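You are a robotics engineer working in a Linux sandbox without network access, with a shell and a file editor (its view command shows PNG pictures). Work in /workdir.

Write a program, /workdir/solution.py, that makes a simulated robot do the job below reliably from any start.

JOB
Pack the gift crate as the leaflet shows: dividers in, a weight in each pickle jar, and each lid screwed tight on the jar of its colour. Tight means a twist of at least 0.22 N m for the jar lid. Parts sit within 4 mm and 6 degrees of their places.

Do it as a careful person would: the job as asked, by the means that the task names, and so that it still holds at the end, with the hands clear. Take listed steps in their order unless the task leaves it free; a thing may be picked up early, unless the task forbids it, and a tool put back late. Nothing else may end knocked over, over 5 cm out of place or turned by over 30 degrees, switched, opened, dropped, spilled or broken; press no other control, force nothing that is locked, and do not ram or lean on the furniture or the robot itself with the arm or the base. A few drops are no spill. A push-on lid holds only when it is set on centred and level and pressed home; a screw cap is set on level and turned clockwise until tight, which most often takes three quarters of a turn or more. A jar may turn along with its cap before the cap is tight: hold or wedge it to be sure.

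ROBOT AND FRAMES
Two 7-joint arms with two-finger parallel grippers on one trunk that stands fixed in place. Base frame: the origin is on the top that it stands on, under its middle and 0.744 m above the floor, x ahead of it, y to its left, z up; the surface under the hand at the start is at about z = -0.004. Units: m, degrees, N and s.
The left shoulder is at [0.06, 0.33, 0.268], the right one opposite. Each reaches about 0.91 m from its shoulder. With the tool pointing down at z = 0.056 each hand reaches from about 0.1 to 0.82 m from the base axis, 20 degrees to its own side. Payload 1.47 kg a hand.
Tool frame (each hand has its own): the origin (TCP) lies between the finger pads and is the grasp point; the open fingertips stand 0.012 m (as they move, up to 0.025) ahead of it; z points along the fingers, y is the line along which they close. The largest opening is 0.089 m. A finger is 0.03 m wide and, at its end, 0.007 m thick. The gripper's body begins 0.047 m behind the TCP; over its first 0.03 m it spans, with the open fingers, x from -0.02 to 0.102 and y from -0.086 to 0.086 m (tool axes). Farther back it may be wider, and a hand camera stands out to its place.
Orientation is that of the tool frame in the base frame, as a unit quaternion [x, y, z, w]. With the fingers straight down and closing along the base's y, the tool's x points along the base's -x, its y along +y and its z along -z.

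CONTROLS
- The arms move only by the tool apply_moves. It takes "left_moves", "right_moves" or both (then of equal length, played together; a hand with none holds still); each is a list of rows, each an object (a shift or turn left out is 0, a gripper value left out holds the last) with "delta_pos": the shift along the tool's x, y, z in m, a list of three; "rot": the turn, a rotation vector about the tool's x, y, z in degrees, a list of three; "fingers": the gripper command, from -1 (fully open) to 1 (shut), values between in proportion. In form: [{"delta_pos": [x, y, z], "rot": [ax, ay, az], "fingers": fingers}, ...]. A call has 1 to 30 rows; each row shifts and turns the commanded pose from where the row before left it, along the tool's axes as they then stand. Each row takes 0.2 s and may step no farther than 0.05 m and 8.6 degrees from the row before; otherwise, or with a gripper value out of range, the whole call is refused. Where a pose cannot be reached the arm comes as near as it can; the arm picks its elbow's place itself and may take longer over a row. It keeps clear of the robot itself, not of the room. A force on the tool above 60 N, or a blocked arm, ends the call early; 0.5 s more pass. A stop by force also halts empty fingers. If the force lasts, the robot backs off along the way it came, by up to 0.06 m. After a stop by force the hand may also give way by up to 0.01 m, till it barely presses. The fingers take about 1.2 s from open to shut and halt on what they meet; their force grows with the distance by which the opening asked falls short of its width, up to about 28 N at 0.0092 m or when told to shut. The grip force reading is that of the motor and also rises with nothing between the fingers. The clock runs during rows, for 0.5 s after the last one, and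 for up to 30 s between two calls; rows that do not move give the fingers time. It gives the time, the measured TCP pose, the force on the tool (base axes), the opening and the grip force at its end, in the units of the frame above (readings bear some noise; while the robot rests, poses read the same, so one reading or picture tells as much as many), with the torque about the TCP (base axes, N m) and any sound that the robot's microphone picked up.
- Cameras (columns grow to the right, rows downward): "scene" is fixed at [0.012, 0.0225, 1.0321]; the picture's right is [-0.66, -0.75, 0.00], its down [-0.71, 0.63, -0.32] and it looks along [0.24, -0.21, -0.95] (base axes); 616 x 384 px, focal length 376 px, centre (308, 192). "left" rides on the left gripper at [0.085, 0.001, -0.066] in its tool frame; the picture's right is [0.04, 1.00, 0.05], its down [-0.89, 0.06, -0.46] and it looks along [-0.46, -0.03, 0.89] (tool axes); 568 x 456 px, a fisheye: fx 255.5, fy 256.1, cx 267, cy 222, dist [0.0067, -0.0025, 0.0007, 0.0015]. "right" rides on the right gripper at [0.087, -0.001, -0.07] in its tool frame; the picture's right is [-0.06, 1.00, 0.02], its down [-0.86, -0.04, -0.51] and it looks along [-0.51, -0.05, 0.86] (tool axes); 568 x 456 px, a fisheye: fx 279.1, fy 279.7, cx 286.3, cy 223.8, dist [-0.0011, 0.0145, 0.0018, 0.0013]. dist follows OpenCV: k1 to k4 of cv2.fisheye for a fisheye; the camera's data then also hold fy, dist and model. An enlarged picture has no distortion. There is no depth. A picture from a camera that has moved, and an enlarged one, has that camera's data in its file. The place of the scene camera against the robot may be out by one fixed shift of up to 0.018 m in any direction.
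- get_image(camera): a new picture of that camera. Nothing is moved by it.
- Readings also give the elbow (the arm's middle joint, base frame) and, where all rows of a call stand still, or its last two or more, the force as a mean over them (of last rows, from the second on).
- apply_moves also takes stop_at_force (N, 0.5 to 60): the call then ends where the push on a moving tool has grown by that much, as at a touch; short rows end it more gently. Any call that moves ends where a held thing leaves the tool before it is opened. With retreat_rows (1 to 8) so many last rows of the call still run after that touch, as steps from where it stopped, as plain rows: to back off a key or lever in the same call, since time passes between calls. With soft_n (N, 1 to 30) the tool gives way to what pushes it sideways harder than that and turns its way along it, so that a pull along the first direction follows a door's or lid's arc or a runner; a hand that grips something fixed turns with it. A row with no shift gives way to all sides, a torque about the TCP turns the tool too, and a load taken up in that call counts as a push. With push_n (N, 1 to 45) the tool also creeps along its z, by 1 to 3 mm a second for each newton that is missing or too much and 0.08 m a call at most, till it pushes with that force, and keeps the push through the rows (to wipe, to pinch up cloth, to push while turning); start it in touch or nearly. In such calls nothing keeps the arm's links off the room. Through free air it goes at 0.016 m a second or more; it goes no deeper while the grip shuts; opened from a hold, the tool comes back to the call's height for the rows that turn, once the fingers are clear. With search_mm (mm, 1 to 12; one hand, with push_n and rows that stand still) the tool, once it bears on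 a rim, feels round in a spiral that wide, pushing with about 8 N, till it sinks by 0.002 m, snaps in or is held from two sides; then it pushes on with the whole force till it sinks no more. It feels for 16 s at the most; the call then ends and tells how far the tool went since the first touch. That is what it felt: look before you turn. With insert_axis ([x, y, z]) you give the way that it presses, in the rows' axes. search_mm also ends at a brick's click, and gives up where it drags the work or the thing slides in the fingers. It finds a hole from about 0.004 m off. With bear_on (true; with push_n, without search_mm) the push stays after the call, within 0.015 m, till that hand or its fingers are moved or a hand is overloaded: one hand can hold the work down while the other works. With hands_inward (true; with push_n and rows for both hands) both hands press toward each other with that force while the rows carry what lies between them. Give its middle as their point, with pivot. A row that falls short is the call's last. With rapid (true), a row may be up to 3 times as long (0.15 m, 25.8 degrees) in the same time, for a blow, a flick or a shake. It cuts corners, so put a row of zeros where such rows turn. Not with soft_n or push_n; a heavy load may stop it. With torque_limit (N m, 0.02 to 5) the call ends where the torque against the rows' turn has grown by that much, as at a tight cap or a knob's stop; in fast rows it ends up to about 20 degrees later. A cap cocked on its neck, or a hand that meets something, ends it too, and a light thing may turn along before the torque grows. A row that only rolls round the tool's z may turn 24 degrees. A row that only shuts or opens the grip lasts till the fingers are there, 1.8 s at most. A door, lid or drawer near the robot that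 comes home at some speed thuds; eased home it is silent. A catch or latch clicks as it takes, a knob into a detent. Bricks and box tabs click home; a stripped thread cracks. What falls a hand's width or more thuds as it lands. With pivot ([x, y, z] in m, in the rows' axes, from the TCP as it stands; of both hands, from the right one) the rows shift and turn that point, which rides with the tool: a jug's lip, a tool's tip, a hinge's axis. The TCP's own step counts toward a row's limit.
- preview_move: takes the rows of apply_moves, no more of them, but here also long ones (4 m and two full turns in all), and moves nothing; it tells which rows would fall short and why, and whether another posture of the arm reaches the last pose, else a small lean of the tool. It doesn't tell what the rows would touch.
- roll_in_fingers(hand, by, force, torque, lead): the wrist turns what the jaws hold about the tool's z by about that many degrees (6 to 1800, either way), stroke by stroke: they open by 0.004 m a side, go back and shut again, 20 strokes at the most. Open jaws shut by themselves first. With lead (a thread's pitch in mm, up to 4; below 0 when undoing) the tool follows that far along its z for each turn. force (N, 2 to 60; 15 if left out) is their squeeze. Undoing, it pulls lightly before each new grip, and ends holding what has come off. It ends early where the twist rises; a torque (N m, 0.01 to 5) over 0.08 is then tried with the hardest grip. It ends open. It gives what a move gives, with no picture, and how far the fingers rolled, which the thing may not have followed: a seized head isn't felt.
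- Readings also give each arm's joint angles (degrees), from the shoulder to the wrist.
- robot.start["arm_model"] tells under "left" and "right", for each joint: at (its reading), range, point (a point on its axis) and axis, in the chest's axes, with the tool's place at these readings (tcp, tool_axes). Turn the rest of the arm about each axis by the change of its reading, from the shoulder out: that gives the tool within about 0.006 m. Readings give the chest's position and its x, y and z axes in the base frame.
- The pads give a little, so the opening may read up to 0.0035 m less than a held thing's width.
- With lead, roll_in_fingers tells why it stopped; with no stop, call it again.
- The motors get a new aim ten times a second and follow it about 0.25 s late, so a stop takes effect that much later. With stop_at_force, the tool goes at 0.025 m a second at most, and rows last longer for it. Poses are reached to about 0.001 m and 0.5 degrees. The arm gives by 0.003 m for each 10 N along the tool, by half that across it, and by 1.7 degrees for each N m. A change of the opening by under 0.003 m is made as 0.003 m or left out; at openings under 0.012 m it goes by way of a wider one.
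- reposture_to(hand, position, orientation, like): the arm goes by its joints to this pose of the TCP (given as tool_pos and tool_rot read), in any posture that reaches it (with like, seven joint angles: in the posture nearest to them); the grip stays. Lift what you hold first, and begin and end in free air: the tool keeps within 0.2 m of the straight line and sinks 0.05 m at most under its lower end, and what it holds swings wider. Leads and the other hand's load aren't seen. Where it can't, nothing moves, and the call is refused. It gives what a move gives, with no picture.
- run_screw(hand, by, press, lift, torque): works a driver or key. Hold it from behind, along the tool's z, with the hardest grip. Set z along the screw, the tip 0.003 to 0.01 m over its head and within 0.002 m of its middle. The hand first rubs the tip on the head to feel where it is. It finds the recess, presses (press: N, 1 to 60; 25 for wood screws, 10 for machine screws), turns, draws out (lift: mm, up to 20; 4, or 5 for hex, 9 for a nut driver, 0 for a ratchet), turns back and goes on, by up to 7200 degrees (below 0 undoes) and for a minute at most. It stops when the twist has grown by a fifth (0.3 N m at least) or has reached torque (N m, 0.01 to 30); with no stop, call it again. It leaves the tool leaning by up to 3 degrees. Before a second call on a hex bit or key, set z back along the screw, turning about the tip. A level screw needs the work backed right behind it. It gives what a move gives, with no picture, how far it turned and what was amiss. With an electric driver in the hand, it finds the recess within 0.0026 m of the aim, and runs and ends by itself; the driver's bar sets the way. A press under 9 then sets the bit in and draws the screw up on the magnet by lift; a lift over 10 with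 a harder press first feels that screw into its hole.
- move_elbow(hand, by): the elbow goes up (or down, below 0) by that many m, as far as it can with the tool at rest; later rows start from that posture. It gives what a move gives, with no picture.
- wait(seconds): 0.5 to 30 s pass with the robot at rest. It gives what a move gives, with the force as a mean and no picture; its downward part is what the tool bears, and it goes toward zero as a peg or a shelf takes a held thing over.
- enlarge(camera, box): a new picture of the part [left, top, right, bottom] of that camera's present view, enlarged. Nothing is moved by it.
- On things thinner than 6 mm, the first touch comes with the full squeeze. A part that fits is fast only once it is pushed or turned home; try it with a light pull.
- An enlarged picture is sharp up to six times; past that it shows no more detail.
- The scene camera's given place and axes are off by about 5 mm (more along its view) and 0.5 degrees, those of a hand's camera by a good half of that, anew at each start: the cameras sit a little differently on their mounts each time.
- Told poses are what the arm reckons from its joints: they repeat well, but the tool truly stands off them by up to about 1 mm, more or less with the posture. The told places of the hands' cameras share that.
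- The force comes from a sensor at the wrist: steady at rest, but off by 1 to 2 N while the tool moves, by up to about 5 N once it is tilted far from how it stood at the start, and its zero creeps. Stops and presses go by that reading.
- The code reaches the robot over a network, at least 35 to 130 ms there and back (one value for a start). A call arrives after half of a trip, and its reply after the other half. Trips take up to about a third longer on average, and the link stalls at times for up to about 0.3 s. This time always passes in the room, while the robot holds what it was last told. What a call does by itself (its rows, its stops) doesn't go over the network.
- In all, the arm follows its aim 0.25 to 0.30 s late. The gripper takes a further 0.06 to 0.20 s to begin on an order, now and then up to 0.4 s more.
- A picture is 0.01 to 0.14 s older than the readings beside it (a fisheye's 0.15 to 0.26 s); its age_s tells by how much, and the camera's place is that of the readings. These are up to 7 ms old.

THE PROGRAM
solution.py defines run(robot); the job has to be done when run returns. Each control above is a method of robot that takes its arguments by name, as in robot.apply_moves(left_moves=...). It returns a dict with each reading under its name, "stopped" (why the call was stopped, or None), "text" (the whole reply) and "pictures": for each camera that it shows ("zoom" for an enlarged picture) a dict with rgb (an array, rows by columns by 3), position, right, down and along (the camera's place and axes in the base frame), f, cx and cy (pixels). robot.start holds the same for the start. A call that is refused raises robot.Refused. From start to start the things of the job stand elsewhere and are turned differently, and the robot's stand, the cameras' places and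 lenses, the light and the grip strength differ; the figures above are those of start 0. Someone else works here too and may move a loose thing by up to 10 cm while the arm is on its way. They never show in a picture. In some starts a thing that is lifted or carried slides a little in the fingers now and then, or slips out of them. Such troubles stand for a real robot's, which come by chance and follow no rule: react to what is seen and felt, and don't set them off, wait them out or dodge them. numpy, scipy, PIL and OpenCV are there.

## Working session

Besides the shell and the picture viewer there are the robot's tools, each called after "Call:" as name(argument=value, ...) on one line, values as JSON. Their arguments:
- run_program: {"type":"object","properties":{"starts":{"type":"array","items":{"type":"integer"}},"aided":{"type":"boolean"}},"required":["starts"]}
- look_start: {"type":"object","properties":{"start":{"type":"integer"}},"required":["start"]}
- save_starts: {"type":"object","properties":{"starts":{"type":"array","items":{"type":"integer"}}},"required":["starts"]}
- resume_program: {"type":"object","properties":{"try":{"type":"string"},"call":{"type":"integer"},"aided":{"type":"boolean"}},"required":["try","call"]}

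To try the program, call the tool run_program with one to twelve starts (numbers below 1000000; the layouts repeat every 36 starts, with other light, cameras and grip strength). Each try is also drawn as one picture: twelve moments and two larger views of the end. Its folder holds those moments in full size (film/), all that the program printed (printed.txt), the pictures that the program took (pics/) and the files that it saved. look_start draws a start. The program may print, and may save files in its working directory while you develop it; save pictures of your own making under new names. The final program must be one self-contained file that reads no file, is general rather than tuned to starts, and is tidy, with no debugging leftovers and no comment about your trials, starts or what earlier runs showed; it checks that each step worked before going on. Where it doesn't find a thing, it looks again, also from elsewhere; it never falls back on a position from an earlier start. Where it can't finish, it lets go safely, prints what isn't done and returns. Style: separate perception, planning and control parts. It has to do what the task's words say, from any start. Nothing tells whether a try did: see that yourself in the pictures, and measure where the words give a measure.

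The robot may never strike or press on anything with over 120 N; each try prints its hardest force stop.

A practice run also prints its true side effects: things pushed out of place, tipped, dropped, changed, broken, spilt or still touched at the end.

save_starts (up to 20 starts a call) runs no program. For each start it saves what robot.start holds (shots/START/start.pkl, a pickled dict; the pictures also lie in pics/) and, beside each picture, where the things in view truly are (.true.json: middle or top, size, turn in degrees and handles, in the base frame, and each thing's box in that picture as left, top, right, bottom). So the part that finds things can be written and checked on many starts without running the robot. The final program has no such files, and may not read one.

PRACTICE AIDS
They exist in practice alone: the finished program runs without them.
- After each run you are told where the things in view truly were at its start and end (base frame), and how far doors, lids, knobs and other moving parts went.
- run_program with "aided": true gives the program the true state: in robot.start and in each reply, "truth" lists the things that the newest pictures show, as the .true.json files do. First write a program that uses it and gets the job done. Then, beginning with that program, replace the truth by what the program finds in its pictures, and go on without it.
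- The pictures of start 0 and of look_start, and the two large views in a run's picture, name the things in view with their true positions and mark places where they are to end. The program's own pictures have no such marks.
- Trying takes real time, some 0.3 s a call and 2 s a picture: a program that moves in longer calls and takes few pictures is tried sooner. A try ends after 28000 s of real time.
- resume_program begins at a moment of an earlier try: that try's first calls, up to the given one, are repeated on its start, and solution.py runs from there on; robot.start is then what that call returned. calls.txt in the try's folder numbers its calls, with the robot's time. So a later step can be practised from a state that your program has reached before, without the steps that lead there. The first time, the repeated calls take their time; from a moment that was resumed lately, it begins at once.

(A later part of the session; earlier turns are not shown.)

```bash
cd /workdir; cat dev/src/d1_reach.py dev/src/d2_grasp.py dev/src/e_control.py; sed -n 1,30p dev/src/c2_crate.py
```

```text
# ======================================================================== planning

WRIST_HEIGHT, WRIST_OFFSET = 247.0, 76.0   # the wrist's centre: above the TCP and beside the hand's axis
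WRIST_RANGE = (152.0, 630.0)               # its distance from the shoulder, folded and stretched
ROLL_RANGE = 140.0                         # the hand's roll either way, well inside the joint's limit


def roll_of(shoulder, hand):
    """The hand's turn from the attitude in which its camera points away from the shoulder."""
    return wrap(hand.yaw - bearing(hand.p - shoulder))


def in_reach(shoulder, hand):
    outward = hand((0, 0, WRIST_HEIGHT)) - shoulder
    axis = hand.R[:, 2]
    span = np.linalg.norm(outward - WRIST_OFFSET * unit(outward - axis * (outward @ axis)))
    return WRIST_RANGE[0] < span < WRIST_RANGE[1] and abs(roll_of(shoulder, hand)) <= ROLL_RANGE


def path(shoulder, start, goal, stride):
    """Poses from start to goal, swinging round the shoulder and never rolling through the wrist's limit."""
    def polar(hand):
        _, _, z, _, tilt_x, tilt_y = hand.numbers()
        return np.array([flat_distance(hand.p, shoulder), bearing(hand.p - shoulder), z,
                         roll_of(shoulder, hand), tilt_x, tilt_y])

    first, change = polar(start), polar(goal) - polar(start)
    length = np.linalg.norm([change[0], np.radians(change[1]) * (first[0] + max(change[0], 0)), change[2]])
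    angle = np.linalg.norm([change[1] + change[3], change[4], change[5]])
    count = int(max(length / stride, angle / 7.5)) + 1
    steps = np.r_[0.3, 0.7, np.ones(count - 2), 0.7, 0.3] if count > 2 else np.ones(count)
    poses = []
    for share in np.cumsum(steps) / count:
        radius, out, z, roll, tilt_x, tilt_y = first + share * change
        x, y, _ = shoulder + radius * toward(out)
        poses.append(Pose.of(x, y, z, out + roll, tilt_x, tilt_y))
    return poses


def vantage(shoulder, lens, target, height, aside, yaw):
    """A hand's pose with the camera that high above a target and that far beside it, or as near as it gets."""
    outward = toward(bearing(target - shoulder))
    changes = itertools.product(range(-240, 241, 20), range(-180, 180, 15))
    for shift, roll in sorted(changes, key=lambda change: abs(change[0]) + abs(change[1]) / 8):
        hand = Pose.of(*(target + UP * height + shift * outward), yaw + roll) * Pose((aside, 0, 0) - lens.p)
        x, y, _ = (hand.inverse()(target) - lens.p) / height
        if (-0.75 < x < 0.05 and abs(y) < 0.6 and flat_distance(hand.p, shoulder) > 215
                and in_reach(shoulder, hand)):
            return hand
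    return None


def hand_points(opening):
    """Points on the hand's outside: fingers, their ribs, the knuckles and the body with the camera."""
    def block(xs, ys, zs):
        return [(x, side * y, z) for x, y, z, side in itertools.product(xs, ys, zs, (1, -1))]

    pad, tip = opening / 2, -fingertip_lead(opening)
    return np.array(block(np.linspace(-16, 16, 5), (pad, pad + 6.5), (tip, tip + 10, tip + 25))
                    + block((-8, 0, 8), [pad + 10.5], (tip + 7, tip + 25))
                    + block((-20, 0, 20), (pad + 10, pad + 25), (17, 32))
                    + block(np.linspace(-35, 102, 7), np.linspace(0, max(pad + 42, 62), 4), (47, 100)))


def clearance(hand, points, obstacles):
    points = hand(points)
    return min(obstacle.distance(points).min() for obstacle in obstacles)


@dataclass
class Grip:
    """The ways in which a kind of part may be taken; the first of each list is liked best."""
    share: float     # of the footprint's width, at the place that is gripped
    depths: tuple    # of the fingertips below its top
    room: float      # the depth at which a fingertip would meet its shoulder or the ground
    offsets: tuple   # of the fingers along its x
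    leans: tuple     # of the hand against its axis


LEANS = (0, 10, -10, 20, -20, 30, -30)
GRIPS = {"long divider": Grip(1.0, (20, 14, 8), 40, (0, 15, -15, 30, -30), (0,)),
         "short divider": Grip(1.0, (20, 14, 8), 40, (26, -26, 33, -33), (0,)),
         "jar": Grip(0.81, (15,), 18, (0,), LEANS),
         "weight": Grip(0.445, (6,), 12, (0,), LEANS),
         "lid": Grip(1.0, (9,), 13, (0,), LEANS)}


@dataclass
class Grasp:
    cost: float
    hand: Pose
    width: float
    opening: float


def plan_grasp(shoulder, part, obstacles):
    """The best way for one arm to take a part, or None."""
    grip = GRIPS[part.shape.name]
    width = 2 * part.shape.half[1] * grip.share
    outlines = {margin: hand_points(width + 2 * margin) for margin in (6, 3.5)}
    grasps = []
    for yaw, lean, depth, offset in itertools.product(range(0, 360, 180 if part.shape.hue else 15),
                                                      grip.leans, grip.depths, grip.offsets):
        sunk = min(depth, grip.room - 16 * abs(np.sin(np.radians(lean))))
        hand = (part.pose * Pose.of(offset, 0, -sunk, yaw) * Pose(R=turn([0, lean, 0]))
                * Pose(UP * fingertip_lead(width)))
        if not all(in_reach(shoulder, hand.shifted(UP * rise)) for rise in (0, 100)):
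            continue
        liking = (abs(lean) + hand.tilt / 5 + abs(roll_of(shoulder, hand)) / 30 + (grip.depths[0] - depth) / 2
                  + abs(offset) / 10 + 5 * (offset * toward(yaw)[0] > 0))
        for margin, points in outlines.items():
            gap = clearance(hand, points, obstacles)
            if gap > 1:
                grasps.append(Grasp(liking - margin + 30 / min(gap, 10), hand, width, width + 2 * margin))
    return min(grasps, key=lambda grasp: grasp.cost, default=None)


def plan_turn(shoulder, held, opening, seat, obstacles):
    """Which of the equally good turns about a seat's axis suits the arm best, or None."""
    points, turns = hand_points(opening + 6), []
    for yaw in range(0, 360, held.shape.period or 15):
        hand = seat * Pose.of(0, 0, 0, yaw) * held.pose.inverse()
        if all(in_reach(shoulder, hand.shifted(UP * rise)) for rise in (0, 100)):
            gap = np.clip(clearance(hand, points, obstacles), 0.5, 8)
            turns.append((abs(roll_of(shoulder, hand)) / 30 + 30 / gap, yaw))
    return min(turns)[1] if turns else None


def plan_rest(shoulder, held, opening, bench, obstacles):
    """The hand's pose that stands the held part upright on the freest spot beside the crate."""
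    standing = [thing for thing in obstacles if thing.shape.marker is not None]
    spots = [bench * Pose((x, side * y, held.shape.height))
             for x, y, side in itertools.product((-70, -35, 0, 35, 70, 105), (150, 190, 230, 270), (1, -1))]

    def room(spot):
        return min(thing.distance(spot.at_height(thing.pose.p[2]).p) for thing in standing) - flat_distance(spot.p, shoulder) / 20

    for spot in sorted(spots, key=room, reverse=True):
        yaw = plan_turn(shoulder, held, opening, spot, obstacles)
        if yaw is not None and 270 < flat_distance(spot.p, shoulder) < 620:
            return spot * Pose.of(0, 0, 0, yaw) * held.pose.inverse()
    raise Trouble(f"there is no place to stand the {held}")


# ======================================================================== control: the arms

class Arm:
    """One arm with its gripper and camera."""

    def __init__(self, robot, side):
        self.robot, self.side = robot, side
        self.reply = robot.start
        joint = np.array(robot.start["arm_model"][side]["point"][0])
        self.shoulder = (np.array(robot.start["chest position"]) + joint) * 1000
        self.sign = 1 if side == "left" else -1
        self.aim = self.pose
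        self.mount = Pose()
        self.held = None   # the thing in the fingers, with its pose in the hand's frame
        self.lens = self.pose.inverse() * View(robot.start["pictures"][side], Pose(), self.pose).camera

    def reading(self, name):
        return np.array(self.reply[f"{self.side}_{name}"], float)

    @property
    def pose(self):
        axes = Rotation.from_quat(self.reading("tool_rot")).as_matrix()
        return Pose(self.reading("tool_pos") * 1000, axes @ HAND_TO_TOOL)

    @property
    def opening(self):
        return float(self.reading("opening")) * 1000

    def play(self, rows, **options):
        """Runs rows and tells why they stopped early, or None."""
        for first in range(0, len(rows), 30):
            self.reply = self.robot.apply_moves(**{f"{self.side}_moves": rows[first:first + 30]}, **options)
            if self.reply["stopped"]:
                break
        if self.held and ("left the tool" in str(self.reply["stopped"]) or self.opening < 1.5):
            raise Slipped(f"the {self.held} slipped out of the fingers")
        return self.reply["stopped"]

    def rows_through(self, poses):
        rows = []
        for before, after in zip([self.aim] + poses, poses):
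            step = before.inverse() * after
            rows.append({"delta_pos": (HAND_TO_TOOL @ step.p / 1000).tolist(),
                         "rot": (HAND_TO_TOOL @ turn_of(step.R)).tolist()})
        return rows

    def move(self, goal, stride=35.0, **options):
        """Goes to a pose and tells why it stopped early, or None."""
        return self.follow(path(self.shoulder, self.aim, goal, stride), **options)

    def follow(self, poses, **options):
        stopped = self.play(self.rows_through(poses), **options)
        goal = poses[-1]
        miss = goal.inverse() * self.pose
        if stopped or np.linalg.norm(miss.p) > 3 or np.linalg.norm(turn_of(miss.R)) > 2:
            self.aim = self.pose
            return stopped or "fell short"
        self.aim = goal * Pose(miss.p * 0.6, turn(turn_of(miss.R) * 0.3))
        return None

    def go(self, goal, stride=35.0):
        stopped = self.move(goal, stride)
        if stopped == "fell short":
            stopped = self.move(goal, min(stride, 10))
        if stopped:
            raise Trouble(f"the {self.side} arm did not get to {np.round(goal.p)}: {stopped}")

    def creep(self, goal, stride=1.3, force=5.0):
        """Goes slowly to a pose; tells whether it got there without meeting anything."""
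        poses = path(self.shoulder, self.aim, goal, stride)
        return not any(self.follow(poses[first:first + 12], stop_at_force=force) for first in range(0, len(poses), 12))

    def press_down(self, force):
        """Sinks until what is below bears that force."""
        for _ in range(3):
            self.play([{}] * 5, push_n=force, insert_axis=(HAND_TO_TOOL @ -self.pose.R[2]).tolist())
            if self.reading("wrist_force")[2] > force / 2:
                break
        self.aim = self.aim.at_height(self.pose.p[2])

    def twist(self, angle, stride, push, **options):
        """Turns the held thing clockwise about its axis while pushing; tells why it stopped early, or None."""
        count = int(np.ceil(angle / stride))
        row = {"rot": (HAND_TO_TOOL @ -self.pose.R[2] * angle / count).tolist()}
        stopped = self.play([row] * count, push_n=push, pivot=(HAND_TO_TOOL @ self.held.pose.p / 1000).tolist(), **options)
        self.aim = self.pose
        return stopped

    def unwind(self):
        """Rolls the hand back from near its joint's limit."""
        roll = self.sign * self.reading("joint angles")[6]
        if abs(roll) > 100:
            self.follow([self.aim * Pose.of(0, 0, 0, -np.sign(roll) * yaw) for yaw in range(8, 81, 8)])

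    def straighten(self):
        """Brings a drifted elbow back into the arm's upright plane; for use in free air."""
        joints = self.reading("joint angles")
        if abs(joints[2]) < 40:
            return
        out = bearing(self.pose.p - self.shoulder)
        joints[[0, 2, 4, 6]] = -self.sign * out, 0, 0, self.sign * wrap(self.pose.yaw - out)
        try:
            self.reply = self.robot.reposture_to(hand=self.side, position=self.reading("tool_pos").tolist(),
                                                 orientation=self.reading("tool_rot").tolist(), like=joints.tolist())
        except self.robot.Refused:
            return
        self.aim = self.pose

    def set_opening(self, opening):
        command = float(np.clip(1 - 2 * opening / WIDEST_OPENING, -1, 1))
        self.play([{"fingers": command}] * 3)

    def rest(self):
        self.reply = self.robot.wait(seconds=0.5)

    def look(self):
        self.rest()
        return View(self.robot.get_image(camera=self.side)["pictures"][self.side], self.mount, self.pose, self.opening)

    def look_closely(self, centre, radius):
        """An enlarged picture of a ball about a point."""
        self.rest()
        wide = View(self.robot.start["pictures"][self.side], Pose(), self.pose)
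        wide.camera = self.pose * self.lens
        ring = Pose(centre, self.pose.R)(circle(radius)[:, 0])
        pixels = wide.project(np.r_[ring + UP * radius / 4, ring - UP * radius / 4])
        low = np.clip(pixels.min(0), 0, wide.size - 60)
        high = np.clip(pixels.max(0), low + 60, wide.size)
        reply = self.robot.enlarge(camera=self.side, box=[int(v) for v in (*low, *high)])
        return View(reply["pictures"]["zoom"], self.mount, self.pose, self.opening)


# ======================================================================== perception: the crate

# The parts come in one family of sizes. These are their measures where the crate is 100 mm wide
# inside; the true inner width is measured and scales them all.
CRATE_HALF = np.array([57.9, 65.8])      # outside, across and along the long divider
SLOT_END = np.array([54.2, 59.7])
SLOT_HALF = 2.3


def crate_outline():
    """The edges of the crate's rim at unit scale; y runs along the long divider."""
    parts = [rectangle(*CRATE_HALF, count=20)]
    for axis, side, flank in itertools.product((0, 1), (1, -1), (1, -1)):
        order = [0, 1, 2] if axis == 0 else [1, 0, 2]
        mouth = (50 * side, SLOT_HALF * flank, 0)
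        parts.append(line(mouth, (50 * side, 50 * flank, 0), 12)[..., order])
        parts.append(line(mouth, (SLOT_END[axis] * side, SLOT_HALF * flank, 0), 3, 0.25)[..., order])
    return np.concatenate(parts)


CRATE_OUTLINE = crate_outline()


def spot_crate(view, middle, half, yaws, scales, step):
    """Searches a square about a point of the rim's height; gives the score, the pose and the scale."""
    plan = Plan(Pose(middle), half, half, step)
    edges = plan.edges(view)
    options = []
    for yaw, scale in itertools.product(yaws, scales):
        score, place = plan.best(plan.match(edges, Pose.of(0, 0, 0, yaw)(CRATE_OUTLINE * scale)))
```

```bash
cd /workdir; cat dev/src/f_look.py dev/src/g_job.py
```

```text
# ======================================================================== control: looking about

COUNTS = {"lid": 4, "weight": 4, "short divider": 1, "long divider": 1, "jar": 4}
LOOKOUTS = [(400, -100), (400, 150), (400, -400), (400, 400), (550, -250), (550, 250), (300, 0), (350, -650), (350, 650)]
CALIBRATION_VIEWS = [(-125, 0, 200), (-125, 25, 200), (-60, 0, 280), (0, 0, 190), (60, 0, 280), (125, 0, 200),
                     (125, 25, 200)]   # roll, lean and the camera's height


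class Workplace:
    """Looks about with the hands' cameras and keeps track of what is where."""

    def __init__(self, robot):
        self.all_arms = [Arm(robot, "left"), Arm(robot, "right")]
        self.arms = self.all_arms   # those that reach the crate
        self.arm = None             # the one that is out; the other waits aside
        self.crate = self.board = self.scale = self.shapes = None
        self.bench = Pose(UP * 20)  # on the board, where the crate stood at first
        self.fixtures, self.loose, self.packed = [], [], []

    @property
    def ground(self):
        return self.bench.p[2]

    def obstacles(self, but=None):
        return [thing for thing in [self.crate, *self.fixtures, *self.loose, *self.packed] if thing is not but]

    def park(self, arm):
        arm.move(arm.aim.at_height(max(arm.aim.p[2], 200)))
        arm.unwind()
        arm.go(Pose.of(*(arm.shoulder + 380 * toward(50 * arm.sign))[:2], 280, 50 * arm.sign))
        arm.straighten()

    def use(self, arm):
        if self.arm not in (None, arm):
            self.park(self.arm)
        self.arm = arm
        return arm

    def travel(self, goal):
        """Moves the arm that is out, and what it holds, over everything that stands on the board."""
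        arm = self.arm
        clear = self.ground + 140 + (arm.held.shape.height - 10 if arm.held else 0)
        if arm.aim.p[2] < clear - 2:
            arm.go(arm.aim.at_height(clear), 20)
        arm.go(goal.at_height(max(goal.p[2], clear)), 25 if arm.held else 35)
        if goal.p[2] < clear:
            arm.go(goal, 20)
        elif goal.p[2] > clear + 50 and not arm.held:
            arm.straighten()

    def watch(self, target, height, aside=0.0, yaw=None, arms=None):
        """Brings the nearest arm's camera over a point; tells whether one gets there."""
        for arm in sorted(arms or self.arms, key=lambda arm: flat_distance(arm.shoulder, target) - 60 * (arm is self.arm)):
            hand = vantage(arm.shoulder, arm.lens, target, height, aside,
                           bearing(target - arm.shoulder) if yaw is None else yaw)
            if hand:
                self.use(arm)
                self.travel(hand)
                return True
        return False

    def find_crate(self, lookouts, arms):
        for x, y in lookouts:
            if not self.watch(np.array([x, y, 50.0]), 330, 30, 0, arms):
                continue
            score, pose, scale = spot_crate(self.arm.look(), (x - 30, y, 50), 280, range(-88, 92, 4),
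                                            np.arange(0.96, 1.22, 0.04), 2.5)
            log("crate wide", score, pose.numbers(), scale)  # DEV
            if score > 0.42 and self.watch(pose.p, 230, 30, None, arms):
                score, pose, scale = spot_crate(self.arm.look_closely(pose.p, 115), pose.p, 125,
                                                pose.yaw + np.arange(-6, 7, 1.5), np.arange(0.94, 1.25, 0.015), 1.2)
                log("crate close", score, pose.numbers(), scale)  # DEV
                if score > 0.5:
                    return pose, scale
        raise Trouble("the crate was not found")

    def calibrate(self, crate, scale):
        """Views the crate from all sides, to measure it and how each camera sits on its hand."""
        by_distance = sorted(self.all_arms, key=lambda arm: flat_distance(arm.shoulder, crate.p))
        self.arms = by_distance[:1] + [arm for arm in by_distance[1:] if flat_distance(arm.shoulder, crate.p) < 640]
        fits = []
        for arm in self.arms:
            self.use(arm)
            views = []
            for roll, lean, height in CALIBRATION_VIEWS:
                yaw = bearing(crate.p - arm.shoulder) + roll
                eye = crate.p + UP * height + toward(yaw) * (-10 if lean else 50)
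                arm.move(Pose.of(*eye, yaw) * Pose(R=turn([0, -lean, 0])) * Pose(-arm.lens.p))
                views.append(arm.look_closely(crate.p, 100))
            fit, arm.mount = fit_crate_and_mount(views, crate, scale)
            log("calibrated", arm.side, fit.values, fit.support)  # DEV
            if fit.score < 0.7:
                raise Trouble("the views of the crate do not agree")
            fits.append(fit.values)
        values = np.mean(fits, 0)
        self.scale = values[6]
        self.shapes = make_shapes(self.scale)
        self.crate = Thing(crate_shape(self.scale), Pose.of(*values[:4]))
        self.bench = self.crate.pose.shifted(-UP * CRATE_HEIGHT)
        self.fixtures = [Thing(Shape("table", (2000, 2000), 0, 100), Pose(UP * (self.ground - 12)))]
        self.fixtures += [Thing(Shape("arm", (75, 75), 75, 350), Pose(arm.shoulder + UP * 70)) for arm in self.all_arms]

    def face_leaflet(self, along, height):
        """Leans the hand so that its camera faces the leaflet's slope, that far to the left of the crate."""
        middle = self.bench((70, along, height))
        arm = self.use(min(self.arms, key=lambda arm: flat_distance(arm.shoulder, middle) - 150 * (arm is self.arm)))
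        side = np.copysign(90, wrap(bearing(middle - arm.shoulder) - self.bench.yaw))
        arm.move(Pose(middle, self.bench.R) * Pose.of(0, 0, 0, side, 0, -30) * Pose((130, 0, 0) - arm.lens.p))

    def read_leaflet(self):
        """The colours of the jars in the order of their steps, each with its cell."""
        for along, height in ((20, 400), (-80, 360), (120, 360), (20, 320)):
            self.face_leaflet(along, height)
            clearness, plan, cells = read_plan(self.arm.look(), leaflet_plane(self.crate.pose))
            log("plan", clearness, cells)  # DEV
            if clearness < 0.33:
                continue
            self.face_leaflet(self.bench.inverse()(plan.p)[1] + 80, height)
            badges = [plan * Pose((*badge, 0)) for badge in BADGES]
            clearness, order = read_order([self.arm.look_closely(badge.p, 40) for badge in badges], badges)
            log("order", clearness, [CELLS.index(cells[c]) for c in order])  # DEV
            if clearness > 0.08:
                self.fixtures.append(Thing(Shape("leaflet", (215, 155), 0, 30), plan * Pose((-125, 108, 3))))
                return {colour: cells[colour] for colour in order}
        raise Trouble("the leaflet could not be read")

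    def survey(self, widen=0):
        """Looks the board over and notes where parts seem to be; widen shifts the views and admits weaker hints."""
        views = []
        stations = [(x + 35 * widen * np.sign(x), y * (1 + widen / 8)) for x, ys in
                    ((115, (0, 130, 260, 390, -130, -260, -390)), (-55, (80, 200, 330, -80, -200, -330))) for y in ys]
        first = self.arm.sign
        for x, y in sorted(stations, key=lambda s: (s[1] * first < 0, s[0] < 0, abs(s[1]) * np.sign(s[0]))):
            if self.watch(self.bench((x, y, 0)), 335, 0, self.bench.yaw):
                views.append(self.arm.look())
        if not self.board:
            self.board = find_board(views, self.bench)
            self.fixtures.append(self.board)
        self.loose = []
        for name, count in COUNTS.items():
            missing = count - sum(part.shape.name == name for part in self.packed)
            if not missing:
                continue
            shape, room = self.shapes[name], len(self.loose) + missing + 2 * widen
            area = self.bench * Pose((20, 0, shape.height))
            rises = (0,) if shape.hue else (-12, -8, -4, 0, 4)
            for score, pose in spot(views, shape, area, (260 + 40 * widen, 480 + 50 * widen), 1.5, rises):
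                others = [self.crate, *self.loose, *(thing for thing in self.fixtures if thing.shape.name in ("arm", "leaflet"))]
                if len(self.loose) < room and not any(overlap(Thing(shape, pose), other) for other in others):
                    self.loose.append(Thing(shape, pose))
                    log("hint", name, score, pose.numbers()[:4])  # DEV
                    if name == "lid":
                        above = min(views, key=lambda view: flat_distance(view.camera.p, pose.p))
                        self.loose[-1].colour = colour_name(paint_of([above], self.loose[-1])[0])

    def inspect(self, hint):
        """Takes two close looks at where a part seems to be, and corrects the notes. Gives the part or None."""
        shape, views = hint.shape, []
        place = hint.pose.at_height(self.ground + shape.height).p
        self.loose.remove(hint)
        yaw = self.bench.yaw + wrap(hint.pose.yaw + 90 - self.bench.yaw, 180) if shape.hue else None
        height = max(215 - shape.height, 160)
        handy = [arm for arm in self.arms if 235 < flat_distance(arm.shoulder, place) < 600]
        for aside in (0, 85):
            if not self.watch(place, height, aside, yaw, [self.arm] if views else handy):
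                return None
            views.append(self.arm.look_closely(place - UP * shape.height / 4, 1.1 * max(shape.half) + 25))
        part = recognise(views, shape, place, self.screens)
        if not part or overlap(part, self.crate):
            return None
        self.loose = [other for other in self.loose if not overlap(part, other)] + [part]
        return part

    def find(self, name, colour=""):
        """A loose part, freshly measured."""
        for widen in (None, 0, 1):
            if widen is not None:
                self.survey(widen)
            hints = [hint for hint in self.loose if hint.shape.name == name and (hint.colour in ("", colour) or widen)]
            for hint in sorted(hints, key=lambda hint: (hint.colour != colour, flat_distance(hint.pose.p, self.arm.shoulder))):
                part = hint in self.loose and self.inspect(hint)
                if part and part.colour == colour:
                    return part
        raise Trouble(f"no {colour} {name} was found")

    def screens(self, view, but=None):
        """What may hide a thing in the crate from a view."""
        held = [self.arm.held.at(view.hand * self.arm.held.pose)] if self.arm.held else []
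        return [thing for thing in [self.crate, *self.packed, *held] if thing is not but]

    def shift_crate(self, pose):
        change = pose * self.crate.pose.inverse()
        for thing in [self.crate, *self.packed]:
            thing.pose = change * thing.pose

    def view_crate(self, hover):
        """Views the crate from a hand's pose given in its frame and from beside that, and notes where it stands."""
        for _ in range(3):
            views, before = [], self.crate.pose
            for back in (65, 0):
                self.travel((before * hover).shifted(-back * toward((before * hover).yaw)))
                views.append(self.arm.look_closely(before((0, 0, 15)), 105))
            fit = track_crate(views, self.crate, self.scale, lambda view: self.screens(view, self.crate))
            log("crate", fit.values[:4], fit.support, true("gift crate", before.p))  # DEV
            if fit.score < 0.6:
                self.shift_crate(self.find_crate([before.p[:2]], [self.arm])[0].at_height(before.p[2]))
                continue
            self.shift_crate(fit.pose)
            if flat_distance(fit.pose.p, before.p) < 10:
                return views
        raise Trouble("the crate does not show clearly")


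# ======================================================================== control: the job's steps

CELL_OFFSET = 25.9      # of a cell's middle from the crate's, at unit scale
DIVIDER_RISE = 5.7      # of a seated divider's top edge over the crate's rim
FLOOR = 5.7             # the thickness of the crate's floor
LID_ON_RIM, LID_ON_THREAD, LID_HOME = 15.5, 8.0, 3.7   # heights of a lid's top over its jar's rim
TIGHT = 0.34            # N m; well above the 0.22 asked for
FEELING_STEPS = [np.zeros(3)] + [radius * toward(way + 30 * radius) for radius in (1, 2) for way in (0, 180, 60, 240, 120, 300)]


class Packer(Workplace):
    """Takes the parts and puts them in their places."""

    def view_held(self):
        held = self.arm.held
        middle = (self.arm.pose * held.pose)((0, 0, -held.shape.height / 3))
        return self.arm.look_closely(middle, 1.2 * max(held.shape.half) + 15)

    def grasp(self, part, grasp):
        """Takes a part off the ground."""
        arm = self.arm
        self.travel(grasp.hand.at_height(max(self.ground + 140, grasp.hand.p[2] + 40)))
        arm.set_opening(grasp.opening)
        for rise, stride in ((30, 5), (0, 2.5)):
            view = arm.look_closely(part.pose((0, 0, -part.shape.height / 3)), 1.2 * max(part.shape.half) + 15)
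            fit = fit_thing([view], part, [1, 1, 1, 0.5, 0, 0], (2, 1), self.screens)
            log("still there", fit.pose.p - part.pose.p, fit.score, true(part.shape.name, part.pose.p))  # DEV
            if fit.score < 0.45 or flat_distance(fit.pose.p, part.pose.p) > 2.5:
                raise Trouble(f"the {part} is no longer where it was seen")
            if not arm.creep(grasp.hand.shifted(UP * rise), stride):
                raise Trouble(f"the hand met something on its way to the {part}")
        in_hand = arm.pose.inverse() * part.pose
        arm.set_opening(0)
        log("shut", arm.opening - grasp.width, in_hand)  # DEV
        if not -min(4.5, grasp.width / 2) < arm.opening - grasp.width < 2.5:
            arm.set_opening(grasp.opening)
            raise Trouble(f"the fingers did not shut on the {part}")
        self.loose.remove(part)
        arm.held = part.at(in_hand.shifted((0, -in_hand.p[1], 0)))
        self.first_seen = fit_held(self.view_held(), arm.held, [1, 0.5, 1, 2 * bool(part.shape.period), 0.5, 1])
        log("held", self.first_seen.values, self.first_seen.score, arm.pose, true(part.shape.name, part.pose.p))  # DEV
        arm.go(arm.aim.shifted(UP * 25), 6)

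    def take(self, name, colour):
        part = self.find(name, colour)
        log("found", part, part.pose, true(name, part.pose.p))  # DEV
        self.stood = part.pose.p[2] - self.ground
        grasp = plan_grasp(self.arm.shoulder, part, self.obstacles(part))
        if not grasp:
            raise Trouble(f"there is no way to take the {part}")
        log("grasp", grasp.cost, part.pose.inverse() * grasp.hand, grasp.opening - grasp.width)  # DEV
        self.grasp(part, grasp)

    def check_held(self):
        """Notes how the part has slid in the fingers since it was taken."""
        arm, view, before = self.arm, self.view_held(), self.first_seen
        fit = fit_held(view, arm.held.at(before.pose), [1, 0.5, 1, 2 * bool(arm.held.shape.period), 0.5, 1])
        log("slid", arm.held, fit.values - before.values, fit.score - before.score, arm.pose, true(arm.held.shape.name, arm.pose.p))  # DEV

    def bring_over(self, base, seat, yaw=None):
        """Carries the held part over a seat given in the frame of the crate or of a jar, and measures all anew.

        Gives the hand's pose for that seat.
        """
        arm = self.arm
        if yaw is None:
            yaw = plan_turn(arm.shoulder, arm.held, arm.opening, base.pose * seat, self.obstacles())
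        if yaw is None:
            raise Trouble(f"the arm cannot bring the {arm.held} to its place")
        seat = seat * Pose.of(0, 0, 0, yaw)
        hover = self.crate.pose.inverse() * base.pose * seat * arm.held.pose.inverse()
        views = self.view_crate(hover.at_height(max(135, 88 + arm.held.shape.height)))
        if base is not self.crate:
            fit = fit_thing(views, base, [1.5, 1.5, 0.7, 2, 0, 0], (2.5, 1.2, 0.7), lambda view: self.screens(view, base))
            log("jar", fit.values[:4], fit.values[:4] - base.pose.numbers()[:4], fit.support, true("jar", base.pose.p))  # DEV
            if fit.score < 0.4:
                raise Trouble(f"the {base} does not show in its cell")
            seat = Pose.of(0, 0, 0, base.pose.yaw - fit.pose.yaw) * seat
            base.pose = fit.pose
        self.check_held()
        return base.pose * seat * arm.held.pose.inverse()

    def feel_into(self, goal, entry):
        """Lowers the hand from the entry's height above a goal; where the part catches, tries a little to the side."""
        arm = self.arm
        arm.creep(goal.shifted(UP * entry), 4)
        for step in FEELING_STEPS:
            if step.any():
                arm.go(arm.aim.shifted(UP * 2), 2)
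                arm.go(goal.shifted(step).at_height(arm.aim.p[2] + 1), 2)
            if arm.creep(goal.shifted(step)):
                log("in", arm.held, step, goal.inverse() * arm.pose)  # DEV
                return
            log("caught", arm.held, step, goal.inverse() * arm.pose)  # DEV
        raise Trouble(f"the {arm.held} does not go into its place")

    def release(self):
        """Opens the fingers a little and draws them off; gives the part as it then stands."""
        arm = self.arm
        part, arm.held = arm.held.at(arm.pose * arm.held.pose), None
        arm.set_opening(arm.opening + 8)
        arm.go(arm.aim.shifted(UP * 25), 5)
        return part

    def confirm(self, part, base, seat):
        """Looks whether a part that was let go sits on its seat, and notes it as packed."""
        hover = self.crate.pose.inverse() * Pose.of(*part.pose.p, self.arm.pose.yaw)
        views = self.view_crate(hover.at_height(135))
        wanted = Pose.of(*(base.pose * seat).p, part.pose.yaw)
        fit = fit_thing(views, part.at(wanted), [2, 2, 2, 2 * bool(part.shape.period), 2, 2], (3, 1.5, 0.8),
                        lambda view: self.screens(view, None if base is self.crate else base))
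        miss = wanted.inverse() * fit.pose
        log("confirm", part, miss, fit.support, true(part.shape.name, wanted.p))  # DEV
        if fit.score < 0.45 or np.linalg.norm(miss.p) > 4 or miss.tilt > 6:
            raise Trouble(f"the {part} does not sit right")
        self.packed.append(part.at(Pose.of(*fit.values[:4])))

    def set_down(self):
        """Stands the held part on a free spot of the board."""
        arm = self.arm
        goal = plan_rest(arm.shoulder, arm.held, arm.opening, self.bench, self.obstacles())
        self.travel(goal.shifted(UP * 40))
        arm.creep(goal.shifted(UP * 8), 3)
        arm.creep(goal.shifted(-UP * 5))
        arm.press_down(3)
        self.loose.append(self.release())

    def stand_in_crate(self, seat, entry):
        goal = self.bring_over(self.crate, seat)
        self.feel_into(goal.shifted(UP * 5), entry)
        self.arm.press_down(5)
        log("seated", goal.inverse() * self.arm.pose)  # DEV
        self.confirm(self.release(), self.crate, seat)

    def put_divider(self, yaw):
        self.stand_in_crate(Pose.of(0, 0, DIVIDER_RISE, yaw), 42)

    def put_jar(self, cell):
        x, y = np.array(cell) * CELL_OFFSET * self.scale
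        self.stand_in_crate(Pose((x, y, self.stood + FLOOR - CRATE_HEIGHT)), 48)

    def jar(self, colour):
        return next(thing for thing in self.packed if thing.shape.name == "jar" and thing.colour == colour)

    def need_straight_grip(self):
        if self.arm.held.pose.tilt > 5:
            raise Trouble(f"the {self.arm.held} has to be taken straight from above")

    def put_weight(self, colour):
        """The fingers do not fit into the neck, so they let go with their tips just over the rim."""
        self.need_straight_grip()
        jar = self.jar(colour)
        goal = self.bring_over(jar, Pose())
        self.feel_into(goal.at_height(jar.pose.p[2] + 2.5 + fingertip_lead(self.arm.opening)), 18)
        self.confirm(self.release(), jar, Pose(-UP * 1))

    def regrip_lid(self):
        """Lets go of a lid, rolls the hand back above its neighbours and takes it again."""
        arm = self.arm
        held, width, grip = arm.held, arm.opening, arm.pose
        lid = self.release()
        goal = Pose.of(*lid.pose.p[:2], grip.p[2], bearing(grip.p - arm.shoulder) + ROLL_RANGE)
        arm.go(goal.shifted(UP * 25))
        if not (arm.creep(goal.shifted(UP * 12), 4) and arm.creep(goal)):
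            log("regrip touched")  # DEV
        arm.set_opening(0)
        arm.held = held.at(Pose((0, 0, lid.pose.p[2] - arm.pose.p[2])))
        if abs(arm.opening - width) > 3:
            raise Trouble(f"the fingers did not shut on the {held}")

    def put_lid(self, colour):
        self.need_straight_grip()
        arm, jar = self.arm, self.jar(colour)
        seat = Pose(UP * LID_ON_THREAD)
        yaw = ROLL_RANGE - 15 - roll_of(arm.shoulder, jar.pose * arm.held.pose.inverse())
        goal = self.bring_over(jar, seat, yaw)
        idle = arm.reading("wrist_torque")[2]
        self.feel_into(goal.shifted(UP * 3), 10)
        arm.press_down(6)
        turned = torque = 0
        while torque < TIGHT:
            height = (arm.pose * arm.held.pose).p[2] - jar.pose.p[2]
            log("screw", turned, height, torque, arm.reading("wrist_force"), arm.pose.p[:2] - jar.pose.p[:2], arm.pose.tilt)  # DEV
            if turned > 900:
                raise Trouble(f"the {arm.held} does not get tight")
            if roll_of(arm.shoulder, arm.pose) < 10 - ROLL_RANGE:
                self.regrip_lid()
            room = roll_of(arm.shoulder, arm.pose) + ROLL_RANGE
            angle, stride, push = (5, 1.7, 14) if torque > 0.09 else (min(room, 60), 6, 8) if height > LID_HOME + 2 else (min(room, 20), 4, 10)
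            arm.twist(angle, stride, push, torque_limit=0.6)
            turned += angle
            torque = arm.reading("wrist_torque")[2] - idle
        log("tight", turned, (arm.pose * arm.held.pose).p[2] - jar.pose.p[2], torque, arm.reading("wrist_force"))  # DEV
        self.confirm(self.release(), jar, Pose(UP * LID_HOME))

    def pack(self, name, colour, put, place):
        """Takes a part and puts it in; after a mishap, finds the part again and starts over."""
        for _ in range(4):
            try:
                self.take(name, colour)
                put(place)
                return
            except Slipped as slip:
                log("SLIP", slip, self.arm.pose)  # DEV
                self.arm.held = None
                raise
            except Trouble as trouble:
                log("TROUBLE", trouble)  # DEV
                if "was found" in str(trouble): raise  # DEV
                if self.arm.held:
                    self.set_down()
        raise Trouble("it did not work in several tries")


def run(robot):
    packer = Packer(robot)
    for arm in packer.all_arms:
        packer.park(arm)
    packer.calibrate(*packer.find_crate(LOOKOUTS, packer.all_arms))
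    _S["scale"] = packer.scale  # DEV
    cells = packer.read_leaflet()
    packer.survey()
    steps = [("long divider", "", packer.put_divider, 90), ("short divider", "", packer.put_divider, 0)]
    steps += [("jar", colour, packer.put_jar, cell) for colour, cell in cells.items()]
    steps += [("weight", "", packer.put_weight, colour) for colour in cells]
    steps += [("lid", colour, packer.put_lid, colour) for colour in cells]
    for step in steps:
        packer.pack(*step)
    packer.park(packer.arm)
```

```bash
cd /workdir; ls runs | tail -20; ls runs/014_start6 runs/014_start6/film; cat dev/lib.py; cat dev/sheet.py
```

```text
009_start8
010_start2
011_start18
011_start29
011_start3
012_start29
013_start18
013_start3
014_start0
014_start1
014_start10
014_start11
014_start21
014_start25
014_start4
014_start5
014_start6
014_start7
014_start8
014_start9
runs/014_start6:
calls.txt
film
film.png
log.txt
pics
printed.txt
rec.pkl
solution.py

runs/014_start6/film:
00_0s.png
01_56s.png
02_97s.png
03_157s.png
04_241s.png
05_372s.png
06_512s.png
07_739s.png
08_864s.png
09_1065s.png
10_1246s.png
11_1509s.png
import glob,pickle,re,sys
exec(''.join(open(f).read() for f in sorted(glob.glob('/workdir/dev/src/*.py'))))
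from sheet import sheet
np.set_printoptions(suppress=True,linewidth=200,precision=2)
def datasets():
    d={}
    for f in sorted(glob.glob('/workdir/runs/*/data.pkl')): d[int(re.search(r'start(\d+)',f).group(1))]=f
    return dict(sorted(d.items()))
def load(i):
    T,D=pickle.load(open(datasets()[i],'rb')); out=[]
    for tag,side,hand,p,t in D:
        p['rgb']=cv2.imdecode(p['rgb'],1)
        v=View(p,Pose(),Pose.of(*hand)); v.tag,v.side,v.t=tag,side,t; out.append(v)
    return T,out
def bgr(v,*outs):
    im=v.rgb[...,::-1].astype(np.uint8).copy()
    for o,c in zip(outs,[(0,0,255),(255,0,0),(0,255,0)]):
        for u in v.project(o[:,0]): cv2.circle(im,tuple(np.round(u).astype(int)),1,c,-1)
    return im
def loadcal(i):
    cal=pickle.load(open('/workdir/dev/cal.pkl','rb'))
    T,V=load(i)
    for v in V:
        q=cal[i,v.side]; v.camera=v.camera*Pose(q[7:10],turn(q[10:13])); v.crate=Pose.of(*q[:6]); v.scale=q[6]
    return T,V
def log(*a): pass
def true(*a): pass
def loadrec(d):
    S=pickle.load(open(f'/workdir/runs/{d}/rec.pkl','rb')); SH=make_shapes(S.get('scale',1.1)); SH['crate']=crate_shape(S.get('scale',1.1))
    def un(x):
        if isinstance(x,list): return [un(y) for y in x]
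        if isinstance(x,tuple):
            if x[0]=='View':
                p=dict(S['pics'][x[1]]); p['rgb']=cv2.imdecode(p['rgb'],1)[...,::-1].copy()
                v=View(p,Pose(),Pose(*x[3]),x[4]); v.camera=Pose(*x[2]); v.serial=x[1]; return v
            if x[0]=='Pose': return Pose(x[1],x[2])
            if x[0]=='Shape': return SH.get(x[1]) or Shape(*x[1:])
            if x[0]=='Thing': return Thing(un(x[1]),un(x[2]),x[3])
        return x
    S['un']=un; S['shapes']=SH
    return S
def pic(S,k): return cv2.imdecode(S['pics'][k]['rgb'],1)
import sys, cv2, numpy as np
def sheet(ims, cols, out, scale=1.0, labels=None):
    ims=[cv2.imread(i) if isinstance(i,str) else i for i in ims]
    if scale!=1: ims=[cv2.resize(i,None,fx=scale,fy=scale,interpolation=cv2.INTER_AREA if scale<1 else cv2.INTER_CUBIC) for i in ims]
    h=max(i.shape[0] for i in ims); w=max(i.shape[1] for i in ims)
    rows=(len(ims)+cols-1)//cols
    S=np.zeros((rows*h,cols*w,3),np.uint8)
    for k,i in enumerate(ims):
        i=i.copy()
        if i.ndim==2: i=cv2.cvtColor(i,cv2.COLOR_GRAY2BGR)
        if labels: cv2.putText(i,str(labels[k]),(4,16),0,0.55,(255,0,255),2)
        S[k//cols*h:k//cols*h+i.shape[0],k%cols*w:k%cols*w+i.shape[1]]=i
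    cv2.imwrite(out,S)
if __name__=='__main__':
    sheet(sys.argv[4:],int(sys.argv[2]),sys.argv[1],float(sys.argv[3]),[a.split('/')[-1][:-4] for a in sys.argv[4:]])
```

View /workdir/start0/pics/000_scene.png

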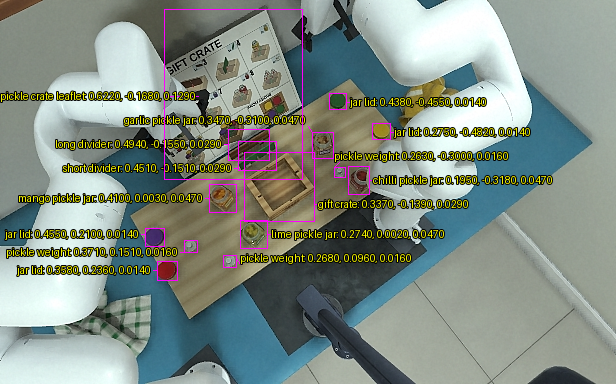

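```bash
cd /workdir/runs; grep -E "screw|tight|confirm.*lid| in .*lid|caught.*lid" 014_start4/log.txt | cut -c1-130 | head -50; cat 014_start6/printed.txt | head
```

```text
732 t1128 p161 caught purple lid [0.00 0.00 0.00] [-0.66 -0.56 5.75 0.26 -0.14 0.05]
735 t1132 p161 in purple lid [0.87 0.50 0.00] [0.95 -1.02 -0.45 -0.40 -0.14 0.05]
736 t1134 p161 screw 0 8.25 0 [1.10 0.00 6.00] [1.57 0.26] 0.26
737 t1136 p161 screw 60 7.75 0.03 [1.10 -0.90 7.00] [1.87 -0.14] 0.34
738 t1139 p161 screw 120 7.15 0.03 [1.30 -0.40 7.40] [1.87 -0.64] 0.32
739 t1142 p161 screw 180 6.55 0.03 [-1.30 0.70 8.10] [1.37 -0.54] 0.36
740 t1144 p161 screw 240 5.65 0.03 [0.00 -0.80 4.70] [1.57 -0.44] 0.47
741 t1146 p161 screw 260 5.35 0.02 [-0.80 0.60 7.90] [1.77 -0.44] 0.41
750 t1168 p161 screw 280 5.05 0.14 [-0.30 1.80 10.1] [2.07 -0.34] 0.16
751 t1169 p161 screw 285 4.95 0.17 [-2.00 3.10 14.9] [2.27 -0.54] 0.00
752 t1171 p161 screw 290 4.95 0.19 [-1.40 2.70 12.9] [2.27 -0.64] 0.11
753 t1172 p161 screw 295 4.45 0.21 [-0.90 2.70 12.5] [2.47 -1.04] 0.11
754 t1173 p161 tight 300 4.85 0.39 [-5.30 3.20 16.8]
764 t1184 p163 confirm purple lid [0.68 0.18 1.55 0.00 -0.06 -2.19] [0.65 0.85] TRUE jar [343. -22.] top 98 yaw -148.0 tilt 0
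798 t1239 p171 in yellow lid [0.00 0.00 0.00] [-0.22 -0.22 -0.07 0.03 -0.13 0.01]
799 t1240 p171 screw 0 10.63 0 [-1.90 -0.80 5.10] [0.57 0.74] 0.23
800 t1243 p171 screw 60 9.93 0.04 [-0.40 0.10 6.40] [0.47 0.84] 0.26
801 t1246 p171 screw 120 9.23 0.04 [-1.40 -0.10 9.00] [0.27 0.84] 0.34
802 t1248 p171 screw 180 8.63 0.04 [-0.90 0.40 6.70] [0.67 0.84] 0.26
803 t1251 p171 screw 240 8.03 0.02 [-0.90 -1.80 9.40] [0.67 1.04] 0.32
804 t1253 p171 screw 266.11 7.83 0.03 [-0.40 1.20 6.10] [0.57 0.84] 0.16
813 t1276 p171 screw 326.11 7.73 0.01 [-0.10 -0.90 1.50] [0.27 1.84] 0.67
814 t1277 p171 screw 386.11 7.73 0.04 [0.10 -0.60 1.10] [1.07 4.04] 0.87
815 t1279 p171 screw 446.11 7.63 0.01 [-0.40 -0.10 0.80] [2.57 5.64] 0.83
816 t1280 p171 screw 506.11 7.63 0.06 [-0.80 1.40 0.90] [3.57 7.74] 0.94
817 t1281 p171 screw 566.11 8.43 0.14 [-0.60 4.60 1.00] [3.97 9.64] 0.89
818 t1282 p171 screw 571.11 7.83 0.25 [-0.70 0.90 0.90] [3.97 11.9] 0.83
819 t1284 p171 screw 576.11 7.83 0.17 [-0.90 1.10 1.00] [4.17 13.5] 0.83
820 t1285 p171 screw 581.11 7.43 0.14 [-0.70 1.70 0.60] [4.27 14.2] 0.87
821 t1286 p171 screw 586.11 7.63 0.20 [-0.90 1.20 1.00] [4.47 14.8] 0.83
822 t1287 p171 screw 591.11 7.53 0.14 [-0.90 1.20 1.00] [4.47 16.0] 0.83
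823 t1288 p171 screw 596.11 7.53 0.17 [-0.90 1.20 1.40] [4.87 16.7] 0.94
824 t1289 p171 screw 601.11 7.73 0.20 [-0.80 1.10 1.80] [4.87 17.3] 0.94
825 t1290 p171 screw 606.11 7.73 0.18 [-1.00 1.20 1.30] [5.17 18.1] 0.95
826 t1291 p171 screw 611.11 7.73 0.17 [-0.80 1.20 1.40] [5.17 18.8] 0.95
827 t1292 p171 screw 616.11 7.63 0.19 [-0.50 1.30 1.50] [5.57 19.4] 1.04
828 t1294 p171 screw 621.11 7.53 0.14 [-0.50 1.70 0.90] [5.57 20.0] 1.04
829 t1295 p171 screw 626.11 7.63 0.17 [-0.10 1.50 1.00] [5.37 20.6] 1.04
830 t1296 p171 screw 631.11 7.63 0.14 [-0.20 1.60 1.10] [5.67 21.4] 1.04
831 t1297 p171 screw 636.11 7.73 0.17 [-0.40 1.50 1.10] [5.87 22.3] 1.03
832 t1298 p171 screw 641.11 7.63 0.08 [-0.20 2.20 0.50] [6.27 23.2] 1.04
833 t1299 p171 screw 701.11 8.63 0.15 [-0.30 4.90 1.20] [7.17 26.0] 0.90
834 t1300 p171 screw 706.11 7.73 0.28 [-0.70 1.80 0.70] [7.27 28.2] 0.87
835 t1302 p171 screw 711.11 7.83 0.12 [-1.00 2.80 0.40] [7.77 30.0] 0.77
836 t1303 p171 screw 716.11 7.73 0.14 [-0.60 1.70 1.10] [7.97 31.3] 0.87
837 t1304 p171 screw 721.11 7.83 0.13 [-0.10 2.50 1.00] [8.47 32.2] 0.98
838 t1305 p171 screw 726.11 7.63 0.14 [-0.30 2.40 0.90] [8.67 33.3] 0.87
839 t1306 p171 screw 731.11 7.73 0.12 [-0.40 2.60 0.80] [8.97 34.1] 0.98
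840 t1307 p171 screw 736.11 7.93 0.13 [-0.20 2.30 0.70] [9.27 35.2] 0.95
841 t1308 p171 screw 741.11 7.63 0.14 [-0.10 2.10 1.10] [9.57 35.9] 0.95
```

View /workdir/runs/014_start6/film.png

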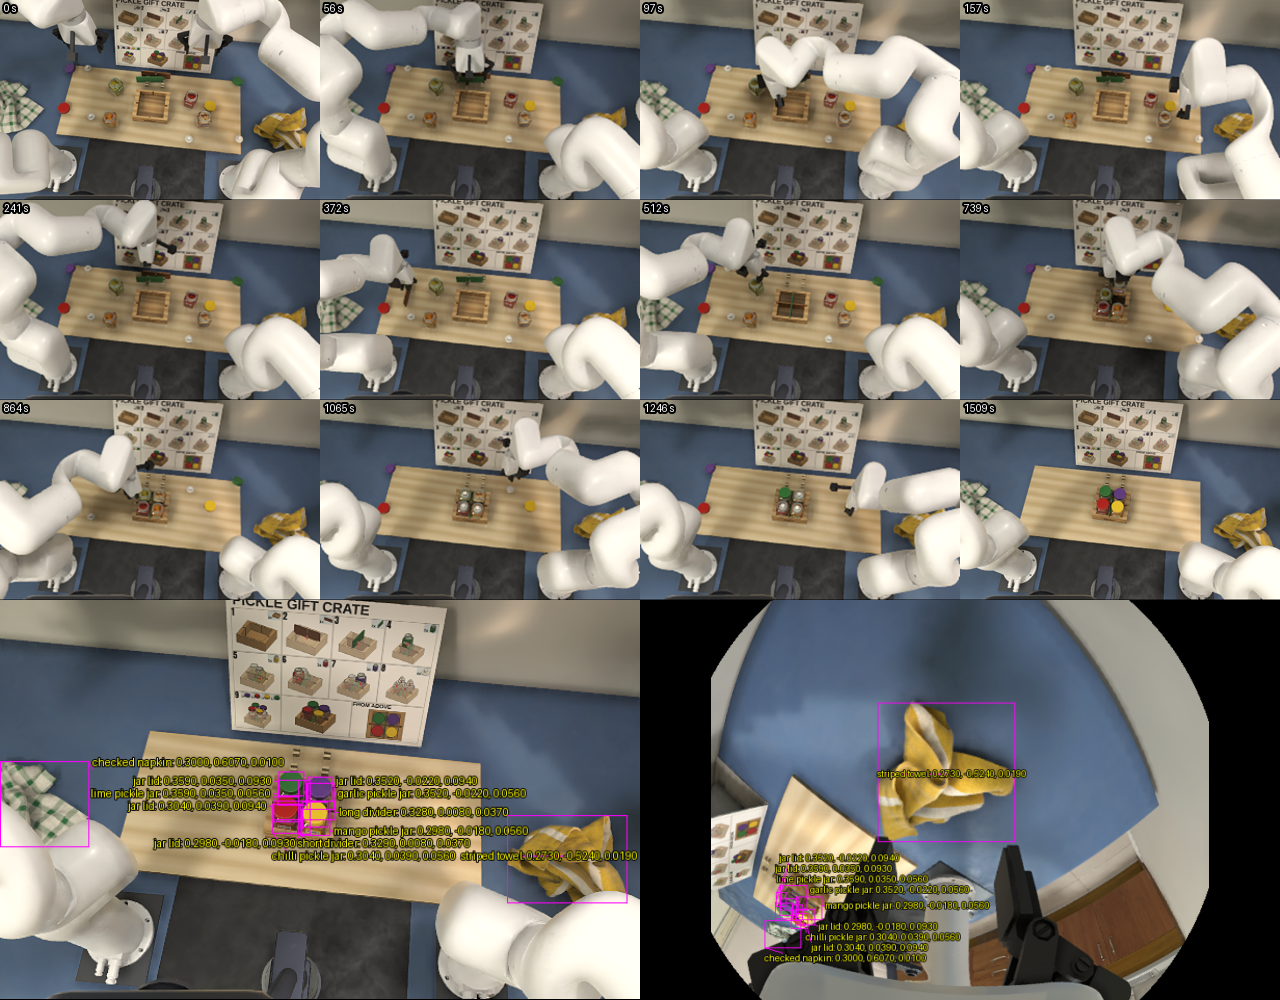

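```bash
cd /workdir/runs; awk '$1>=803 && $1<=819' 014_start4/log.txt | grep '>' | cut -c1-330
```

```text
803 t1251 p171   > r apply 10 {'push_n': 8, 'pivot': [-2.5082898813479914e-06, 0.0, 0.014167675725262577], 'torque_limit': 0.6} [282.9 -72.9 115.5] F [-0.90 -1.80 9.40] M [-0.16 0.03 0.03] w 46.80  
804 t1253 p171   > r apply 5 {'push_n': 8, 'pivot': [-2.5082898813479914e-06, 0.0, 0.014167675725262577], 'torque_limit': 0.6} [282.8 -73.1 115.3] F [-0.40 1.20 6.10] M [-0.07 0.00 0.04] w 46.80  
805 t1255 p171   > r apply 3  [282.7 -73.4 115.3] F [-0.30 -0.10 0.20] M [0.00 -0.03 0.02] w 54.90  
806 t1257 p171   > r apply 8  [282.1 -73.5 136.5] F [-0.20 0.10 0.50] M [-0.01 -0.03 0.02] w 54.90  
807 t1258 p171   > r apply 1  [283.1 -73.8 140.6] F [-0.30 0.00 0.30] M [0.00 -0.03 0.03] w 54.90  
808 t1264 p171   > r apply 30  [283.4 -73.4 140.6] F [-0.30 0.10 0.30] M [-0.02 -0.03 0.02] w 54.90  
809 t1267 p171   > r apply 10  [283.1 -73.6 140.3] F [-0.40 0.10 0.30] M [-0.03 -0.05 0.03] w 54.90  
810 t1269 p171   > r apply 6 {'stop_at_force': 5.0} [282.9 -72.8 127.5] F [-0.10 -0.10 0.20] M [0.01 -0.01 0.03] w 54.90  
811 t1272 p171   > r apply 12 {'stop_at_force': 5.0} [283.1 -72.8 116.0] F [0.10 -0.10 1.80] M [0.05 -0.03 0.01] w 54.90  
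812 t1274 p171   > r apply 3  [283.5 -72.1 117.1] F [-1.60 0.40 5.10] M [0.17 0.02 0.04] w 47.10  
813 t1276 p171   > r apply 10 {'push_n': 8, 'pivot': [0.0, 0.0, 0.0159676261394747], 'torque_limit': 0.6} [282.5 -72.1 117.0] F [-0.10 -0.90 1.50] M [0.02 -0.05 0.02] w 47.10 stopped in row 8 (right hand): the torque grew by the amount asked 
814 t1277 p171   > r apply 10 {'push_n': 8, 'pivot': [0.0, 0.0, 0.0159676261394747], 'torque_limit': 0.6} [283.3 -69.9 117.0] F [0.10 -0.60 1.10] M [-0.06 0.00 0.05] w 47.10 stopped in row 4 (right hand): the torque grew by the amount asked 
815 t1279 p171   > r apply 10 {'push_n': 8, 'pivot': [0.0, 0.0, 0.0159676261394747], 'torque_limit': 0.6} [284.8 -68.3 116.9] F [-0.40 -0.10 0.80] M [0.01 0.03 0.02] w 47.10 stopped in row 3 (right hand): the torque grew by the amount asked 
816 t1280 p171   > r apply 10 {'push_n': 8, 'pivot': [0.0, 0.0, 0.0159676261394747], 'torque_limit': 0.6} [285.8 -66.2 116.9] F [-0.80 1.40 0.90] M [0.05 0.00 0.07] w 47.10 stopped in row 3 (right hand): the torque grew by the amount asked 
817 t1281 p171   > r apply 10 {'push_n': 8, 'pivot': [0.0, 0.0, 0.0159676261394747], 'torque_limit': 0.6} [286.2 -64.3 117.7] F [-0.60 4.60 1.00] M [0.18 0.06 0.15] w 47.10 stopped in row 2 (right hand): the torque grew by the amount asked 
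818 t1282 p171   > r apply 3 {'push_n': 14, 'pivot': [0.0, 0.0, 0.0159676261394747], 'torque_limit': 0.6} [286.2 -62.0 117.1] F [-0.70 0.90 0.90] M [0.00 -0.01 0.26] w 47.10 stopped in row 3 (right hand): the torque grew by the amount asked 
819 t1284 p171   > r apply 3 {'push_n': 14, 'pivot': [0.0, 0.0, 0.0159676261394747], 'torque_limit': 0.6} [286.4 -60.4 117.1] F [-0.90 1.10 1.00] M [0.07 0.01 0.18] w 47.10 stopped in row 3 (right hand): the torque grew by the amount asked 
```

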